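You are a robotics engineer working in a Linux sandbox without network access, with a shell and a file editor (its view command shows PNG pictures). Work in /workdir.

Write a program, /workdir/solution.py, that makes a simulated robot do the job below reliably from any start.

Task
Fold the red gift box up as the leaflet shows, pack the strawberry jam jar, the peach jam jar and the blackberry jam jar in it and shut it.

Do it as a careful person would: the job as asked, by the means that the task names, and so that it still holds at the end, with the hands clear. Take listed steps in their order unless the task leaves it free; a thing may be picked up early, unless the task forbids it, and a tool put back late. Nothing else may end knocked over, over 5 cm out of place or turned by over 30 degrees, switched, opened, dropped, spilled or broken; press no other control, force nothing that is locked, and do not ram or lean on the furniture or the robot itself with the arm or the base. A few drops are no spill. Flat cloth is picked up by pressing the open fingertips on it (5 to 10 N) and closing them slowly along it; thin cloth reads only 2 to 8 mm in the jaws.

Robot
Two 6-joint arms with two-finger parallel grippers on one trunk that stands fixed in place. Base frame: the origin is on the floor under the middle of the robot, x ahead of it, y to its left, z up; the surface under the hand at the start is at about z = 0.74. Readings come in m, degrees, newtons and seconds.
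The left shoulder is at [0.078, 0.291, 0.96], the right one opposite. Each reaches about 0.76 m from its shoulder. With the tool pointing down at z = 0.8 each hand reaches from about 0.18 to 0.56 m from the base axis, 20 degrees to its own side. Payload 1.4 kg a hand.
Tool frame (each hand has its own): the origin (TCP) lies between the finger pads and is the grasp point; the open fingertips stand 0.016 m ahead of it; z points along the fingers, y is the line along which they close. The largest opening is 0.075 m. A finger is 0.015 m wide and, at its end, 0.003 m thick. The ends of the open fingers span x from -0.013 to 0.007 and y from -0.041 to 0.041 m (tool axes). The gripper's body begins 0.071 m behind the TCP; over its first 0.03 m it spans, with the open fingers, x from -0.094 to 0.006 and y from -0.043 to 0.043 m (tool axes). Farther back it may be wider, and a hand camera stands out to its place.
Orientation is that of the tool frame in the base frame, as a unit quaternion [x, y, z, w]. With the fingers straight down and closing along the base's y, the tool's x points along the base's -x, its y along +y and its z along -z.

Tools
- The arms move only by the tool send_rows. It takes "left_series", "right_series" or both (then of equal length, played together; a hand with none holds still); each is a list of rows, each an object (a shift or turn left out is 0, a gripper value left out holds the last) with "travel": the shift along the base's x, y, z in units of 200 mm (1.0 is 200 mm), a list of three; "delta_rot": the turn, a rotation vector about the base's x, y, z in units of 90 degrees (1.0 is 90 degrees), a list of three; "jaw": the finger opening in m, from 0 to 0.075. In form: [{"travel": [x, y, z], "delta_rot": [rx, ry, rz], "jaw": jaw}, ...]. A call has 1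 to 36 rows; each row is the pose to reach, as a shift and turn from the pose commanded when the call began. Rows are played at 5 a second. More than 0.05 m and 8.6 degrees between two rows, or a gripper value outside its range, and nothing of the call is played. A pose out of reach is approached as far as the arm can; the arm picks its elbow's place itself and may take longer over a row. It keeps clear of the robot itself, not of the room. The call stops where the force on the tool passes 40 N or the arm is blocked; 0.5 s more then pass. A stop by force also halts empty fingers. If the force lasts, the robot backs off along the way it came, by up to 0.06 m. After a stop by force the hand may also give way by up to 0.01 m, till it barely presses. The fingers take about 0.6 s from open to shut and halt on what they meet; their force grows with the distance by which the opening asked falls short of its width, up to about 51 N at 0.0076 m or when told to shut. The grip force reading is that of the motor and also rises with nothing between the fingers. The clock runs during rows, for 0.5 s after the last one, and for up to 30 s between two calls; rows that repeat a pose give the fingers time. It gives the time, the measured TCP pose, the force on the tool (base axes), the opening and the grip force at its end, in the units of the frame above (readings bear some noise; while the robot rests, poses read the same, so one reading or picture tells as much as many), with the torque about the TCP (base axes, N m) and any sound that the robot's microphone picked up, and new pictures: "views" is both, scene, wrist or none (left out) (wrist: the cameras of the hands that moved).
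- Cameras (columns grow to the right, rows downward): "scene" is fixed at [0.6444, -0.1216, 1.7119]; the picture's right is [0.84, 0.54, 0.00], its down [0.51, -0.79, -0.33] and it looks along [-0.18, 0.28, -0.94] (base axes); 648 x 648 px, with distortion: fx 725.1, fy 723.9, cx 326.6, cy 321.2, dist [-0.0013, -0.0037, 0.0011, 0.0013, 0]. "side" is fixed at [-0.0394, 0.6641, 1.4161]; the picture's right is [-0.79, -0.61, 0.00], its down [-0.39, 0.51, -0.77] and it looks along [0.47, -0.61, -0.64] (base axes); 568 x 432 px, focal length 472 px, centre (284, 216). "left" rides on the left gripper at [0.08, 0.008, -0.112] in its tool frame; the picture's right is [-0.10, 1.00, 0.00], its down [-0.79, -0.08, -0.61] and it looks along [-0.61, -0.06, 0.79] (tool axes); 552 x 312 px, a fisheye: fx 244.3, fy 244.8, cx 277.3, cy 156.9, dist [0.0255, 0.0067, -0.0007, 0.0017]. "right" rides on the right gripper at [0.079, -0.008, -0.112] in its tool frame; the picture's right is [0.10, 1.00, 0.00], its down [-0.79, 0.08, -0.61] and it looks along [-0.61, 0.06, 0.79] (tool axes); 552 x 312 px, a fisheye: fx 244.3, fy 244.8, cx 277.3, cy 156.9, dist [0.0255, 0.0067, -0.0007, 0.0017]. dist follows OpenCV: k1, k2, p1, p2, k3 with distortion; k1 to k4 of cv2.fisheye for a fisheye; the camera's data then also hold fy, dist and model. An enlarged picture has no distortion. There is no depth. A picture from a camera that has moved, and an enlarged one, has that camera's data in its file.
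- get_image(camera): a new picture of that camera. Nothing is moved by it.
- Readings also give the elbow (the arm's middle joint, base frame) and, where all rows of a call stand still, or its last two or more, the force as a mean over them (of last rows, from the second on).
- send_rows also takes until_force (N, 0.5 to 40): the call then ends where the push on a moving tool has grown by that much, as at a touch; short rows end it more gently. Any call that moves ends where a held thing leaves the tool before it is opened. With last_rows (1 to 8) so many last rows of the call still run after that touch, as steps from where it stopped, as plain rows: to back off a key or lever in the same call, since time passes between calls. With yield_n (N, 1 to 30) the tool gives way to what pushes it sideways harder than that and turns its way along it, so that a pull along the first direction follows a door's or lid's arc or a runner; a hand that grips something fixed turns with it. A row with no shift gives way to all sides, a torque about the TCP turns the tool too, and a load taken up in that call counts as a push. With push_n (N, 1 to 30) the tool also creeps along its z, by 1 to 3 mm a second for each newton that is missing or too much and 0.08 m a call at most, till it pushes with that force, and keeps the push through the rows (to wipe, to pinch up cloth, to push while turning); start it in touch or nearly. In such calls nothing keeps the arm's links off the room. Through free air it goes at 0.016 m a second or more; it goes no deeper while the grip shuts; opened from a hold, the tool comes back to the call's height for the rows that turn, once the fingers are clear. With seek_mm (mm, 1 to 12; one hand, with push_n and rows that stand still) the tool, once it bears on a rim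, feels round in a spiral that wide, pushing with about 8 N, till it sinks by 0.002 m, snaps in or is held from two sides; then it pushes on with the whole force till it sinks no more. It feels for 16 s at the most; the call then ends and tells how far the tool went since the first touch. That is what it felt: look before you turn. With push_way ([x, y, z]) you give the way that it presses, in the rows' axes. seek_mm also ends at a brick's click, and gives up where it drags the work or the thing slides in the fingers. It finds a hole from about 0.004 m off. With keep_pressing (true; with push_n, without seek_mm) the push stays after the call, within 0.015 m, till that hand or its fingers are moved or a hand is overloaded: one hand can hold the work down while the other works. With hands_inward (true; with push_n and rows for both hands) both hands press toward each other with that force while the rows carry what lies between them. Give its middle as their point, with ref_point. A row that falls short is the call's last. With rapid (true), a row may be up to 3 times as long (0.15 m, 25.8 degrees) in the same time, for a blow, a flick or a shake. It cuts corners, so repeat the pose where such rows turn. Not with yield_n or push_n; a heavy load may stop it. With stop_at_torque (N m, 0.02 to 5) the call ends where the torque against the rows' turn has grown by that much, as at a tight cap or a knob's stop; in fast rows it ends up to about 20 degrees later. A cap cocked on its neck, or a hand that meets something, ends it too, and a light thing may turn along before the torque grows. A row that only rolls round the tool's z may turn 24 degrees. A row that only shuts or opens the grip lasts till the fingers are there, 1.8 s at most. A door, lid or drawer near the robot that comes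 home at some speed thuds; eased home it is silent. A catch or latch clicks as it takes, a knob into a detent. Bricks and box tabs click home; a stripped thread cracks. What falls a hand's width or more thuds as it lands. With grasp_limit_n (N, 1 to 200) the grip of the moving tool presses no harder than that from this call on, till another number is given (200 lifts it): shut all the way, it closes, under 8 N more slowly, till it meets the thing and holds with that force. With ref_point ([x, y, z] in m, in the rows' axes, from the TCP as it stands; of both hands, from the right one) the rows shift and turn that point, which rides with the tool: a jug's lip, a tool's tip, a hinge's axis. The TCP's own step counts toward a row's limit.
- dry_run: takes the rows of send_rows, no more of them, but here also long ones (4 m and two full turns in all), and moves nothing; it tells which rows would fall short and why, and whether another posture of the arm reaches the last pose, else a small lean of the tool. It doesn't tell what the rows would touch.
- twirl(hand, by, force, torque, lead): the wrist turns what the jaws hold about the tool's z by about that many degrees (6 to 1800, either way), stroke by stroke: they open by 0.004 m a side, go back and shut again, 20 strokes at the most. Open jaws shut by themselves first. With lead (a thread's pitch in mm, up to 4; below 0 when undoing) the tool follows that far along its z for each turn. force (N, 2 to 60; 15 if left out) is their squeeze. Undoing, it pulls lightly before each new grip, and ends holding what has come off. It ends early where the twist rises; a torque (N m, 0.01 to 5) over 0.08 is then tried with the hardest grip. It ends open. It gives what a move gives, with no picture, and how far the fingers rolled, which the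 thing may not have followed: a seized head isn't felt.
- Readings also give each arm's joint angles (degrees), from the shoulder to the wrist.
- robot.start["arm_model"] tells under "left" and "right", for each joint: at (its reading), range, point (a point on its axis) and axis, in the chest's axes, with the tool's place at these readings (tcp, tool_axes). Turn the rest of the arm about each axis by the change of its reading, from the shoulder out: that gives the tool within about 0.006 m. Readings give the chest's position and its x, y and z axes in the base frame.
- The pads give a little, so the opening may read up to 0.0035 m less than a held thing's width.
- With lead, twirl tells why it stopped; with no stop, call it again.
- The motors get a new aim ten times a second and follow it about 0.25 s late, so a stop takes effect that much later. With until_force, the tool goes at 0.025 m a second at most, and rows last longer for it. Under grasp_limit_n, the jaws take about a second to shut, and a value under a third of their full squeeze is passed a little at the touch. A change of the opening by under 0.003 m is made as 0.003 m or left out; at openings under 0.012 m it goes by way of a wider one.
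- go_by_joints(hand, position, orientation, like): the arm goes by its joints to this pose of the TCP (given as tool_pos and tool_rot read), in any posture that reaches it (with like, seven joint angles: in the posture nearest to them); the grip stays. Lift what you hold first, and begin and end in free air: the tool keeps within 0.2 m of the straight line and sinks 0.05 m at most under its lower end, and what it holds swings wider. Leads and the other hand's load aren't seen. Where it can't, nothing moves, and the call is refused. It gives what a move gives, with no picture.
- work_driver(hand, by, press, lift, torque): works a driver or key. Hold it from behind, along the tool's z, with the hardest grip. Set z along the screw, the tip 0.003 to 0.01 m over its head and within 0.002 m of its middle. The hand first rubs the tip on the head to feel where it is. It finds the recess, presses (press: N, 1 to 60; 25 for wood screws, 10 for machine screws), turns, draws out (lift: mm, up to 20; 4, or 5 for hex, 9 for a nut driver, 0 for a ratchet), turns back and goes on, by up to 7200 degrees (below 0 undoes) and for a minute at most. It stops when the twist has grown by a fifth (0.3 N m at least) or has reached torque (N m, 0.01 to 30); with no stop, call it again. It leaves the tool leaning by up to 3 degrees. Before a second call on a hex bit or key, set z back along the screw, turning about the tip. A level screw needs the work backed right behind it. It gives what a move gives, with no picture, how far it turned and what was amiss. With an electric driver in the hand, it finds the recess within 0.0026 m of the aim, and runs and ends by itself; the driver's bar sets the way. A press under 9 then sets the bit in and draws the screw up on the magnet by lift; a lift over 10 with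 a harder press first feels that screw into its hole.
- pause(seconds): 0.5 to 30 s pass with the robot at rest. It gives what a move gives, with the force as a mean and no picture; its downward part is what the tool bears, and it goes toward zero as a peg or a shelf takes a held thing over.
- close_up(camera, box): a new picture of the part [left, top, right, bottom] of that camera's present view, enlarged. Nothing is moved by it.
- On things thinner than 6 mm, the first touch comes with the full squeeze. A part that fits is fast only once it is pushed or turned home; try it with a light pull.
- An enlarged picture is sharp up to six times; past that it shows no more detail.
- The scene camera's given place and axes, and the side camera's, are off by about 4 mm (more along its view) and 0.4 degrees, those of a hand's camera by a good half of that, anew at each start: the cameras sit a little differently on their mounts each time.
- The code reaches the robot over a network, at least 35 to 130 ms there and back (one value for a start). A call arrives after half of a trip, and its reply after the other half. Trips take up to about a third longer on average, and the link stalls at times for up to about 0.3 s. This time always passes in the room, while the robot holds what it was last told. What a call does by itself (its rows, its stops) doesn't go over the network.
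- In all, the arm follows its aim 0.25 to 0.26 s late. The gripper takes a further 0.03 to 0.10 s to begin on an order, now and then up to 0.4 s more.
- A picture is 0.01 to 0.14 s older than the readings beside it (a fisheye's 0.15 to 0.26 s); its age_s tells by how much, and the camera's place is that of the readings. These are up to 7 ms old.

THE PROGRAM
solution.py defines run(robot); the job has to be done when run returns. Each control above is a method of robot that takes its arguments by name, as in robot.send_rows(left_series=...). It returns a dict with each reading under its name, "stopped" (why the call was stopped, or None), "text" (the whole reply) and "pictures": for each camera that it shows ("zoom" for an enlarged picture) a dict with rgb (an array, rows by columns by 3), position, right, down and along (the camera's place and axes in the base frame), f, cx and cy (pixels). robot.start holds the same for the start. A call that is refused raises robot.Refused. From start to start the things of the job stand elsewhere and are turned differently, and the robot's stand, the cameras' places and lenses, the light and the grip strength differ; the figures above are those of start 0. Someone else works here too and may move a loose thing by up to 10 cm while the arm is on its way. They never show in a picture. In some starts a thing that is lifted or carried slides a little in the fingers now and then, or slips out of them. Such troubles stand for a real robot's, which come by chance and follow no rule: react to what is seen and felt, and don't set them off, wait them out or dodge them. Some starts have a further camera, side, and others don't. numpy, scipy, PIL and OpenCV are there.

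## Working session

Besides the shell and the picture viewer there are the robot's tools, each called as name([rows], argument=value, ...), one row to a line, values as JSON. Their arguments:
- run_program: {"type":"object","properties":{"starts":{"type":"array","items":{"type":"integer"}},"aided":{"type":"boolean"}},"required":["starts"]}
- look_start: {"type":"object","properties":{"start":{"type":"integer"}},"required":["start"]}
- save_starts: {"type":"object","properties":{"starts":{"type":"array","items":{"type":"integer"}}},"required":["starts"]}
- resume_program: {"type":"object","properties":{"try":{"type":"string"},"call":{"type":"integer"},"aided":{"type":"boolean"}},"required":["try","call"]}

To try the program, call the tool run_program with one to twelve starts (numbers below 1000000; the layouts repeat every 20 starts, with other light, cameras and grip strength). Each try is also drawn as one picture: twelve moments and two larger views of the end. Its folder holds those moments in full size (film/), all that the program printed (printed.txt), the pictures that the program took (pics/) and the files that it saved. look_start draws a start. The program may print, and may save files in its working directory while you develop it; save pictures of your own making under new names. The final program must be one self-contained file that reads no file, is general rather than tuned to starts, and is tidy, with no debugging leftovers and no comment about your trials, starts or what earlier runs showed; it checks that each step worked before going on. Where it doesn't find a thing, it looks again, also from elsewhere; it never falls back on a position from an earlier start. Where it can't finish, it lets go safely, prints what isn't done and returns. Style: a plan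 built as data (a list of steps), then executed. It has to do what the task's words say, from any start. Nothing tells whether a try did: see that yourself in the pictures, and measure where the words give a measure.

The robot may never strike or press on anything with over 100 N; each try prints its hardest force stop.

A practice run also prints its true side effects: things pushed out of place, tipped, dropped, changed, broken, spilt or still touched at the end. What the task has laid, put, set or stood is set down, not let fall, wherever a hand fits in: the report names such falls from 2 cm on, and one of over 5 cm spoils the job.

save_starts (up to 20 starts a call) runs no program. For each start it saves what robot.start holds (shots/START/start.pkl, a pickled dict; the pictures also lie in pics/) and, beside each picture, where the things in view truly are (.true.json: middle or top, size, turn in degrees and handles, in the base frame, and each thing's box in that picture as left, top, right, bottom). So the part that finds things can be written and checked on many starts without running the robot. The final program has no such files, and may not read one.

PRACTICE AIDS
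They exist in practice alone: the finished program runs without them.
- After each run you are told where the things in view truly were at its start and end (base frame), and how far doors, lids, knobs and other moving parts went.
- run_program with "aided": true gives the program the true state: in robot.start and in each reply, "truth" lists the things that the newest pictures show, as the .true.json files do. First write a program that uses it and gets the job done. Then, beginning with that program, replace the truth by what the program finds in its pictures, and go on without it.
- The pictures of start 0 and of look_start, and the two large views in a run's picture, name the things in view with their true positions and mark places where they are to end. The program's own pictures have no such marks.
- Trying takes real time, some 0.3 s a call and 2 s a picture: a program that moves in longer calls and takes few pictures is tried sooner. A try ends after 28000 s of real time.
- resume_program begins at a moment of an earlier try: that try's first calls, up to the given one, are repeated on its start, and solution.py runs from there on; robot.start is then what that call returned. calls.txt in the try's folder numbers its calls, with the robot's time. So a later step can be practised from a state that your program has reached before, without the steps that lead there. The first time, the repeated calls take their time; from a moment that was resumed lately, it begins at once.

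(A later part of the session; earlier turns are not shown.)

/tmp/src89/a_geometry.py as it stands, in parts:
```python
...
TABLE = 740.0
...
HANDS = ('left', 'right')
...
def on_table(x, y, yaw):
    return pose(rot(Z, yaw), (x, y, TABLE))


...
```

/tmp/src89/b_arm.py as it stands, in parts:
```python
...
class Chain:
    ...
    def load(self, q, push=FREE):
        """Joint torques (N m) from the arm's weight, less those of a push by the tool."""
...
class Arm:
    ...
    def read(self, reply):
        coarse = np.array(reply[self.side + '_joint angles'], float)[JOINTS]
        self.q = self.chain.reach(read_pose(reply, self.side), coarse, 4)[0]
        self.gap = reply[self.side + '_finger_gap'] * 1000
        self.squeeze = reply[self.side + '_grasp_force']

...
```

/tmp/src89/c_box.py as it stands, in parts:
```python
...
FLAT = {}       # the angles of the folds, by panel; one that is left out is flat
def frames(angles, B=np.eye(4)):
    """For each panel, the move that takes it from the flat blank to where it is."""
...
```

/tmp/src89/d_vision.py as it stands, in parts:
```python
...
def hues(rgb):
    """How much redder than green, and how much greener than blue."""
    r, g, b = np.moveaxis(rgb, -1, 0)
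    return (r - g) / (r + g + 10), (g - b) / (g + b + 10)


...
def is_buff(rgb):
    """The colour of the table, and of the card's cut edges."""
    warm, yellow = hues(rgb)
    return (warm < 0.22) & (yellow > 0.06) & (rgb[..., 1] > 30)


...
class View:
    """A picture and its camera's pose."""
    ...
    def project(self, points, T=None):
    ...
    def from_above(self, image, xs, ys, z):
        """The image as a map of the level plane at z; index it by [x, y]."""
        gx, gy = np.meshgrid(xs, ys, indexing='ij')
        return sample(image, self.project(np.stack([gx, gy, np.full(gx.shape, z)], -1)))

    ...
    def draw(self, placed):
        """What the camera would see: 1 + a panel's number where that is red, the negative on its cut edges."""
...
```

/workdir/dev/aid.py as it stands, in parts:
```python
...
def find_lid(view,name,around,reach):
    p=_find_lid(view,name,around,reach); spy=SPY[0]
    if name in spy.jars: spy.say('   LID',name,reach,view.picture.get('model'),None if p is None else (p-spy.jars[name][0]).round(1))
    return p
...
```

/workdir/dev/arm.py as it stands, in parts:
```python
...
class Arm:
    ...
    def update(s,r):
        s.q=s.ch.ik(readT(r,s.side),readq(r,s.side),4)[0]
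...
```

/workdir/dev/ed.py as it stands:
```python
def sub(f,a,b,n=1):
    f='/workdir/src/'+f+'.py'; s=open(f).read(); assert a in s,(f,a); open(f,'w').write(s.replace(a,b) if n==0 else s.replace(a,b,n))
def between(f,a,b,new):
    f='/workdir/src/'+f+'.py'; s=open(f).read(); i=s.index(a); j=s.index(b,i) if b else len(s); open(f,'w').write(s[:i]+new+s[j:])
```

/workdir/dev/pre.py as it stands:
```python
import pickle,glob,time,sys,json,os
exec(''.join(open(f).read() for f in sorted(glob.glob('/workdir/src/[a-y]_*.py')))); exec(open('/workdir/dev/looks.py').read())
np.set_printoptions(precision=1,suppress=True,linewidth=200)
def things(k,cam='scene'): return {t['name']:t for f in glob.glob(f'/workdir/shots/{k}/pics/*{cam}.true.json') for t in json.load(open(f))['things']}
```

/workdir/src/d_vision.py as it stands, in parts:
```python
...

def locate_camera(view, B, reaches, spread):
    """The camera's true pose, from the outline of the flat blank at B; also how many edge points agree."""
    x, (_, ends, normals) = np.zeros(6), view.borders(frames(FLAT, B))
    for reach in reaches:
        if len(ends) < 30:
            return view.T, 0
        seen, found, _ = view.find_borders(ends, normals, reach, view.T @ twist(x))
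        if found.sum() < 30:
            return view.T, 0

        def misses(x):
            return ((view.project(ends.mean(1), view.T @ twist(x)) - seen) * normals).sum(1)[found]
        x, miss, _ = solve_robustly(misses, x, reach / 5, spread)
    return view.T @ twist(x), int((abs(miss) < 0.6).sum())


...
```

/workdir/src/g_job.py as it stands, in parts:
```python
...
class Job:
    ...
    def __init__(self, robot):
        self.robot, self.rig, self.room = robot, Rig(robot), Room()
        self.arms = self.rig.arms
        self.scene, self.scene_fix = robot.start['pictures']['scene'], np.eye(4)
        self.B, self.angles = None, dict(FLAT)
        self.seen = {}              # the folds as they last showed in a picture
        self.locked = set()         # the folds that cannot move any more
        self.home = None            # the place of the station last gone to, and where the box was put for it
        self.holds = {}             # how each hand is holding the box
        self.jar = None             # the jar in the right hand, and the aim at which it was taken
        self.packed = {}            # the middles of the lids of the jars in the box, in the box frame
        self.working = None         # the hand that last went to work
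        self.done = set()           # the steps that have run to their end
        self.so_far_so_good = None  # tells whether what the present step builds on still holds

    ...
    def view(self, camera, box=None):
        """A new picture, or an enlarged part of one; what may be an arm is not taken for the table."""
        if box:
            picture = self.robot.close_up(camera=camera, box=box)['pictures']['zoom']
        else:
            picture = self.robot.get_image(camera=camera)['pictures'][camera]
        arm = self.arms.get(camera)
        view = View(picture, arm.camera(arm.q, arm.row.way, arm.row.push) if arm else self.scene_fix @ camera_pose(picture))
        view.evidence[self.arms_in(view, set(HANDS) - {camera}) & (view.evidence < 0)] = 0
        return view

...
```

```bash
cd /workdir; python3 - <<'E'
import cv2,numpy as np,glob,json
ims=[]
for s in range(100,140):
    i=cv2.imread(f'shots/{s}/pics/000_scene.png'); j=json.load(open(f'shots/{s}/pics/000_scene.json'))
    i=cv2.resize(i,(190,190),interpolation=cv2.INTER_AREA); cv2.putText(i,str(s),(5,15),0,0.5,(0,255,255),1); ims.append(i)
cv2.imwrite('/tmp/all.png',np.vstack([np.hstack(ims[r*8:r*8+8]) for r in range(5)]))
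print(j.keys())
out=[]
for s,f in [(s,f'shots/{s}/pics/000_scene.json') for s in [*range(20),*range(100,140)]]+[(s,f'runs/089_start{s}/pics/000_scene.json') for s in (21,23,24,25,26,28,29,32,34,35,38,39)]:
    j=json.load(open(f)); p=j['position']; out.append((round(np.degrees(np.arcsin(-j['along'][2]))),s,round(p[0]*100),round(p[1]*100),round(p[2]*100)))
print(*['%d:%d(%d,%d,%d)'%(b,a,x,y,z) for a,b,x,y,z in sorted(out)])
E
```

```text
dict_keys(['position', 'right', 'down', 'along', 'f', 'cx', 'cy', 'fy', 'dist', 'model', 'age_s'])
128:45(33,82,151) 26:46(6,67,155) 19:64(15,39,172) 14:65(1,46,205) 126:65(12,-19,184) 110:66(15,35,174) 127:66(12,43,203) 38:67(27,43,172) 35:68(26,-31,180) 29:69(58,24,175) 32:69(16,31,176) 139:69(64,-11,183) 0:70(64,-12,171) 34:70(73,2,182) 119:70(22,31,180) 121:70(8,-14,182) 134:70(59,36,176) 1:71(11,-13,183) 7:71(12,39,205) 100:71(61,46,206) 101:71(17,38,181) 109:71(48,27,176) 116:71(28,29,179) 16:72(20,32,212) 17:72(37,41,209) 18:72(25,33,174) 39:72(23,31,181) 4:73(21,31,183) 24:73(7,31,215) 28:73(20,36,183) 104:73(8,34,215) 105:73(37,34,174) 114:73(63,18,181) 138:73(29,34,174) 6:74(30,32,177) 10:74(36,26,178) 123:74(37,34,180) 125:74(19,27,175) 131:74(39,37,212) 8:75(25,36,184) 12:75(47,18,181) 112:75(70,11,177) 122:75(37,-25,182) 11:76(44,17,179) 13:76(10,29,220) 15:76(30,42,213) 118:76(27,25,176) 135:76(27,-21,183) 5:77(35,28,176) 9:77(53,16,178) 107:77(63,6,210) 111:77(39,19,180) 130:77(17,16,179) 133:77(21,31,185) 137:77(32,21,178) 106:78(12,17,223) 120:78(53,23,176) 25:79(36,31,211) 102:79(61,-8,184) 129:79(41,14,180) 21:80(37,30,221) 115:80(32,-12,182) 103:81(60,7,220) 113:81(44,29,222) 136:81(63,4,185) 2:82(53,7,185) 3:82(27,9,185) 117:82(25,18,214) 124:82(58,11,222) 132:82(40,14,182) 108:85(37,22,226) 23:87(52,6,222)
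```

View /tmp/all.png

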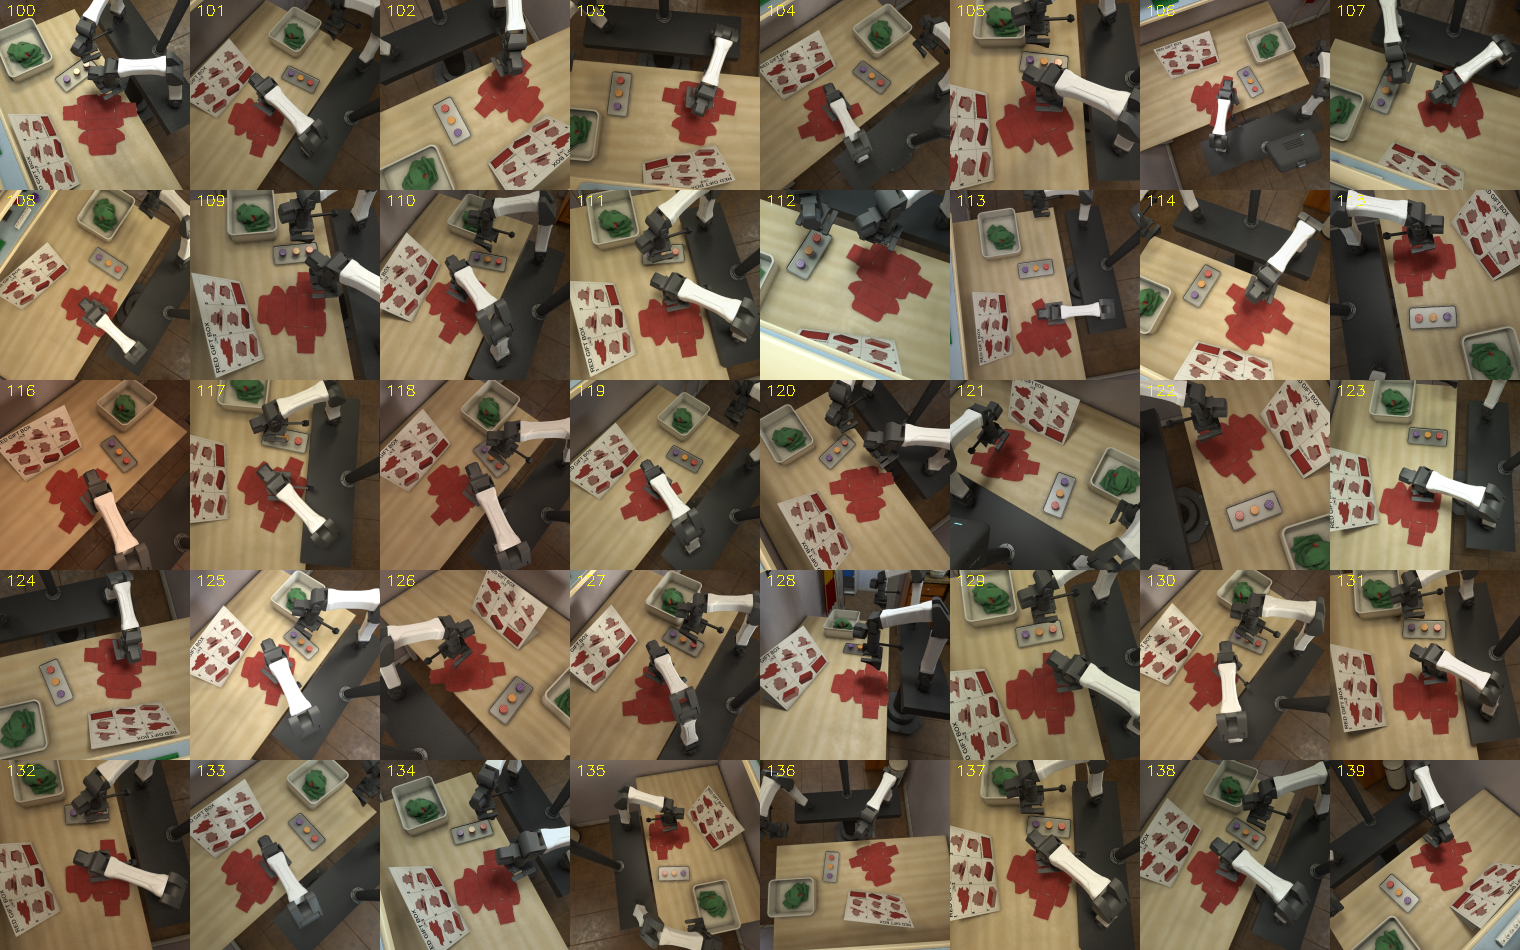

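```bash
cd /workdir; sed -n 135,245p src/d_vision.py; cat > /tmp/t.py <<'E'
exec(open('/workdir/dev/pre.py').read())
rows=[]
for s in [*range(20),*range(100,140)]:
    st=pickle.load(open(f'/workdir/shots/{s}/start.pkl','rb')); T={}
    for c in ('side','left','right','scene'): T.update(things(s,c))
    b=T['red gift box']; B=on_table(b['centre'][0]*1e3,b['centre'][1]*1e3,b['yaw'])
    for cam in ('scene','left','right'):
        v=View(st['pictures'][cam]); lab=v.draw(frames(FLAT,B))!=0
        xs,ys=np.arange(260,580,6.),np.arange(-30,480,6.)
        P=np.stack([*np.meshgrid(xs,ys,indexing='ij'),np.full((len(xs),len(ys)),TABLE)],-1); px=v.project(P).reshape(-1,2); px=px[((px>2)&(px<v.size-3)).all(1)].astype(int)
        c=v.rgb[px[:,1],px[:,0]]; on=lab[px[:,1],px[:,0]]; w,y=hues(c)
        card=c[on&(w>0.2)]; tab=c[~on&(c[:,1]>50)&(y>0.04)&(w<0.3)]
        if len(card)>30 and len(tab)>100: rows.append((s,cam,*hues(np.median(tab,0)),np.median(tab,0)[1],*hues(np.median(card,0)),np.median(card,0)[0]))
for cam in ('scene','left','right'):
    A=np.array([r[2:] for r in rows if r[1]==cam]); S=np.array([r[0] for r in rows if r[1]==cam])
    print(cam,len(A))
    for k,n in enumerate(('tab warm','tab yellow','tab G','card warm','card yellow','card R')): print('  ',n,np.percentile(A[:,k],[0,5,50,95,100]).round(3).tolist(),S[A[:,k].argmin()],S[A[:,k].argmax()])
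E
python3 /tmp/t.py
```

```text
    centre = np.array([400.0, 150.0]) if around is None else around[:2]
    xs, ys = (c + cell * (np.arange(size) - size // 2) for c in centre)
    evidence = view.from_above(view.evidence, xs, ys, TABLE)
    reach = 70 if around is None else 28
    best = (-np.inf, None)
    for yaw in np.arange(-180, 180, 4.0) if around is None else around[2] + np.arange(-48, 49, 4.0):
        shape = view.from_above(view.draw(frames(angles, on_table(*centre, yaw))) > 0, xs[90:-90], ys[90:-90], TABLE)
        score = cv2.matchTemplate(evidence, shape, cv2.TM_CCORR)[90 - reach:91 + reach, 90 - reach:91 + reach]
        cells = np.unravel_index(score.argmax(), score.shape)
        if score.max() > best[0]:
            best = (score.max(), np.r_[centre + cell * (np.array(cells) - reach), yaw])
    return best[1]


class Fit:
    """The box's place and folds, fitted to pictures.

    doubts gives each fold's spread; former gives what a fold was before it was worked on, as it may still be so.
    """

    def __init__(self, views, place, angles, doubts, former):
        self.views, self.names = views, list(angles)
        self.mean = self.x = np.r_[place, list(angles.values())]
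        self.spread = np.r_[12, 12, 6, [doubts[name] for name in angles]]
        one = np.eye(len(self.x))
        for k in (0, 1, 2, 0, 1):
            self.scan(one[k] * self.spread, [0.15, 0.3, 0.5, 0.75, 1, 1.4])
        self.refine(6, 4)
        undone = np.r_[0, 0, 0, [former.get(name, angle) - angle for name, angle in angles.items()]]
        for root in ('front', 'back', 'outerL', 'outerR'):
            self.scan(undone * [False, False, False, *(root in lineage(name) for name in angles)],
                      np.linspace(0.2, 1, 5), both_ways=False)
        for k in np.flatnonzero(self.spread[3:] > 5) + 3:
            self.scan(one[k] * (self.mean + undone - self.x) * (undone != 0), np.linspace(0.1, 1, 10), both_ways=False)
            self.scan(one[k] * self.spread, [0.3, 0.6, 0.9, 1.3, 1.8])
        self.refine(6, 4, 3)

    def shape(self, x):
        return dict(zip(self.names, x[3:])), on_table(*x[:3])

    def scan(self, way, amounts, both_ways=True):
        """Try changes of the unknowns along a way, and keep the one at which the red areas match best."""
        def worth(x):
            return (sum(view.likeness(frames(*self.shape(x))) for view in self.views)
                    - 90 * np.log1p(((x - self.mean) / self.spread) ** 2).sum())
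        if way.any():
            self.x = max(self.x + np.outer([0, *amounts, *(-a for a in amounts if both_ways)], way), key=worth)

    def refine(self, *reaches):
        """Least squares on the borders of the red; notes the share of them that are found, and what stays in doubt.

        The last three unknowns are a small shift of a hand's camera.
        """
        hangs_on = np.array([[name in lineage(panel) for name in self.names] for panel in PANELS])
        count, spread = len(self.x), np.r_[self.spread, 1, 1, 1]
        for reach in reaches:
            start, (angles, B) = np.r_[self.x, 0, 0, 0], self.shape(self.x)
            placed, rows, in_sight = frames(angles, B), [np.zeros((0, count + 5))], 0
            for view in self.views:
                panels, ends, normals = view.borders(placed)
                if not len(ends):
                    continue
                slack = reach * (1.7 if view.is_on_hand else 1)
                seen, found, visible = view.find_borders(ends, normals, np.round(slack))
                points = ends.mean(1)
                motions = [X + 0 * points, Y + 0 * points, np.cross(Z, points - B[:3, 3]) * np.radians(1)]
                for k, name in enumerate(self.names):
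                    T, panel = placed[name], PANELS[name]
                    swing = np.cross(T[:3, :3] @ panel.axis, points - apply(T, panel.crease))
                    motions.append(swing * np.radians(1) * hangs_on[panels, k, None])
                motions += [axis * view.is_on_hand + 0 * points for axis in (X, Y, Z)]
                u = view.project(points)
                slopes = ((view.project(points + np.array(motions) / 10) - u) * normals).sum(2).T * 10
                rows.append(np.c_[((u - seen) * normals).sum(1), np.full(len(u), slack / 4), slopes][found])
                in_sight += (visible | found).sum()
            miss, scale, slopes = np.split(np.vstack(rows), [1, 2], axis=1)
            mean = np.r_[np.where(abs(self.x - self.mean) < 2 * self.spread, self.mean, self.x), 0, 0, 0]
            x, miss, doubts = solve_robustly(lambda x: miss[:, 0] + slopes @ (x - start), start, scale[:, 0], spread, mean)
            self.x = x[:count]
        self.angles, self.B = self.shape(self.x)
        self.share, self.doubts = len(miss) / max(in_sight, 25), dict(zip(self.names, doubts[3:]))


JAR_WIDTH, JAR_HEIGHT = 42.0, 35.0
LID_HUES = {'strawberry': (-12, 39), 'peach': (41, 88), 'blackberry': (-120, -15)}


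def find_lid(view, name, around, reach):
    """The middle of a jar's dotted lid, at the height of the point around and within reach of it; or None."""
    xs, ys = (c + np.arange(-reach - 26, reach + 27.0) for c in around[:2])
    rgb = view.from_above(view.picture['rgb'], xs, ys, around[2])
    light = cv2.GaussianBlur(np.log(rgb[..., 1:].sum(2) + 20), (0, 0), 1.1)
    xx, yy, xy = (cv2.Sobel(light, -1, *order) / 4 for order in ((2, 0), (0, 2), (1, 1)))
    dots = -(xx + yy) / 2 - 1.5 * np.hypot((xx - yy) / 2, xy) > 0.010
    dotted = cv2.dilate(dots.astype('f4'), cv2.getStructuringElement(cv2.MORPH_ELLIPSE, (5, 5)))
    warm, yellow = hues(cv2.GaussianBlur(rgb, (0, 0), 3))
    hued = (np.digitize(np.degrees(np.arctan2(yellow, warm)), LID_HUES[name]) == 1) & (np.hypot(warm, yellow) > 0.05)
    radius = np.hypot(*np.mgrid[-26:27, -26:27])
    disc, ring = radius < 20, abs(radius - 24) < 2.5
    kernel = disc / disc.sum() - 0.3 * ring / ring.sum()
    score = cv2.matchTemplate(dotted * hued, kernel.astype('f4'), cv2.TM_CCORR)
    if score.max() < 0.5:
        return None
    middle = around + np.r_[np.unravel_index(score.argmax(), score.shape), reach] - reach
    away = unit((middle - view.T[:3, 3]) * [1, 1, 0])
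    ways = np.array([rot(Z, angle) @ away for angle in range(-110, 111, 5)])
    trials = middle + np.array(list(product(np.arange(-3, 3.1, 0.5), np.arange(-3, 3.1, 0.5), [0])))
    inside, outside = (sample(view.rgb, view.project(trials[:, None] + r * ways)) for r in (19.8, 22.2))
    return trials[norm((inside - outside).mean(1), axis=1).argmax()]


scene 60
   tab warm [0.015, 0.031, 0.06, 0.089, 0.145] 112 116
   tab yellow [0.101, 0.109, 0.143, 0.18, 0.197] 113 116
   tab G [100.036, 119.748, 149.422, 185.856, 200.541] 2 125
   card warm [0.363, 0.387, 0.411, 0.431, 0.475] 112 116
   card yellow [0.048, 0.055, 0.087, 0.125, 0.147] 112 116
   card R [93.243, 99.656, 122.98, 150.227, 169.109] 2 125
left 60
   tab warm [0.014, 0.039, 0.069, 0.097, 0.111] 10 136
   tab yellow [0.11, 0.123, 0.153, 0.187, 0.193] 10 132
   tab G [112.572, 126.283, 164.545, 190.161, 211.648] 18 114
   card warm [0.368, 0.387, 0.413, 0.437, 0.452] 10 118
   card yellow [0.051, 0.06, 0.096, 0.124, 0.129] 10 132
   card R [98.081, 108.219, 139.641, 170.152, 178.434] 0 112
right 60
   tab warm [0.024, 0.038, 0.069, 0.115, 0.191] 13 102
   tab yellow [0.109, 0.126, 0.151, 0.186, 0.196] 13 16
   tab G [91.218, 121.315, 160.701, 195.251, 226.497] 122 114
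   card warm [0.35, 0.38, 0.409, 0.432, 0.466] 13 118
   card yellow [0.041, 0.062, 0.09, 0.123, 0.129] 106 135
   card R [103.303, 107.982, 136.733, 180.185, 195.173] 127 16
```

```bash
cd /workdir; python3 - <<'E'
exec(open('dev/ed.py').read())
sub('d_vision','''def locate_camera(view, B, reaches, spread):''','''def colour_gains(picture):
    """What to multiply a camera's colours by, so that the table shows in its plain colour."""
    view, xs, ys = View(picture), np.arange(250, 600, 5.0), np.arange(-250, 480, 5.0)
    colours = view.from_above(view.rgb, xs, ys, TABLE).reshape(-1, 3)
    colours = colours[is_buff(colours)]
    table = np.median(colours[colours[:, 1] > np.percentile(colours[:, 1], 30)], axis=0)
    return np.array([1.14, 1, 0.74]) * table[1] / table


def locate_camera(view, B, reaches, spread):''')
sub('g_job','''        self.scene, self.scene_fix = robot.start['pictures']['scene'], np.eye(4)
''','''        self.scene, self.scene_fix = robot.start['pictures']['scene'], np.eye(4)
        self.gains = {camera: colour_gains(robot.start['pictures'][camera]) for camera in ('scene', *HANDS)}
''')
sub('g_job','''        arm = self.arms.get(camera)
        view = View(''','''        arm = self.arms.get(camera)
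        picture = {**picture, 'rgb': np.clip(picture['rgb'] * self.gains[camera], 0, 255).round().astype('u1')}
        view = View(''')
E
cat > /tmp/t.py <<'E'
exec(open('/workdir/dev/pre.py').read())
G={c:[] for c in ('scene','left','right')}; res={0:[],1:[]}
for s in [*range(20),*range(100,140)]:
    st=pickle.load(open(f'/workdir/shots/{s}/start.pkl','rb')); T={}
    for c in ('side','left','right','scene'): T.update(things(s,c))
    for cam in G:
        p=st['pictures'][cam]; g=colour_gains(p); G[cam].append(g)
        for n,t in things(s,cam).items():
            if 'jam' in n:
                top=np.array(t['centre'])*1e3+17.5*Z
                for b in (0,1):
                    v=View({**p,'rgb':np.clip(p['rgb']*(g if b else 1),0,255).round().astype('u1')})
                    f=find_lid(v,n.split()[0],top,300 if cam=='scene' else 120)
                    res[b].append((s,cam,n[:5],None if f is None else round(norm(f-top))))
for c in G: print(c,np.percentile(G[c],[0,5,50,95,100],axis=0).round(2).tolist())
print(len(res[0]))
for a,b in zip(res[0],res[1]):
    bad=lambda r:r[3] is None or r[3]>30
    if bad(a)!=bad(b) or (b[3] or 0)>30: print(a,b[3],end='; ')
for b in (0,1): print('\n',b,{c:(sum(r[3] is None for r in res[b] if r[1]==c),sum(r[1]==c for r in res[b])) for c in G})
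E
python3 /tmp/t.py
```

```text
scene [[0.83, 1.0, 0.92], [0.94, 1.0, 0.93], [1.01, 1.0, 1.0], [1.07, 1.0, 1.07], [1.11, 1.0, 1.14]]
left [[0.91, 1.0, 0.93], [0.93, 1.0, 0.95], [0.99, 1.0, 1.02], [1.05, 1.0, 1.09], [1.11, 1.0, 1.11]]
right [[0.88, 1.0, 0.91], [0.94, 1.0, 0.95], [0.99, 1.0, 1.01], [1.06, 1.0, 1.09], [1.08, 1.0, 1.1]]
540
(1, 'right', 'straw', 39) 39; (1, 'right', 'black', 40) 40; (2, 'left', 'black', 36) 36; (2, 'right', 'straw', 47) 47; (4, 'right', 'black', 34) 34; (7, 'left', 'straw', 37) 37; (7, 'left', 'peach', 41) 41; (7, 'left', 'black', 47) 47; (8, 'right', 'straw', 33) 32; (10, 'scene', 'straw', 11) None; (11, 'left', 'straw', 50) 50; (17, 'left', 'straw', 32) 32; (19, 'left', 'straw', 40) 40; (19, 'left', 'peach', 46) 46; (19, 'left', 'black', 43) 43; (101, 'right', 'straw', 41) 41; (102, 'right', 'straw', 49) 49; (107, 'left', 'peach', 36) 36; (107, 'left', 'black', 39) 39; (108, 'right', 'straw', 37) 36; (108, 'right', 'black', 39) 39; (111, 'left', 'straw', 55) 55; (113, 'right', 'peach', None) 14; (114, 'right', 'straw', 41) 41; (114, 'right', 'peach', 44) 44; (114, 'right', 'black', 53) 53; (117, 'left', 'straw', 37) 37; (117, 'left', 'peach', 37) 37; (117, 'left', 'black', 38) 38; (119, 'left', 'straw', 51) 51; (119, 'left', 'peach', 51) 51; (119, 'left', 'black', 48) 48; (121, 'right', 'straw', 37) 37; (121, 'right', 'black', 37) 37; (122, 'right', 'straw', 49) 49; (127, 'left', 'peach', 36) 36; (127, 'left', 'black', 40) 40; (128, 'right', 'straw', 35) 30; (129, 'left', 'black', 33) 33; (131, 'left', 'straw', 53) 53; (134, 'scene', 'black', 4) None; (136, 'left', 'straw', 32) 32; (139, 'left', 'straw', None) 60; 
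 0 {'scene': (17, 180), 'left': (89, 180), 'right': (49, 180)}

 1 {'scene': (19, 180), 'left': (88, 180), 'right': (48, 180)}
```

```bash
cd /workdir; ls; wc -l src/*
```

```text
dev
pics
runs
shots
solution.py
src
start0
   111 src/a_geometry.py
   210 src/b_arm.py
    93 src/c_box.py
   254 src/d_vision.py
   154 src/e_rig.py
   107 src/f_room.py
   281 src/g_job.py
   168 src/h_survey.py
   218 src/i_walls.py
   184 src/j_sides.py
   246 src/k_pack.py
   136 src/y_plan.py
  2162 total
```

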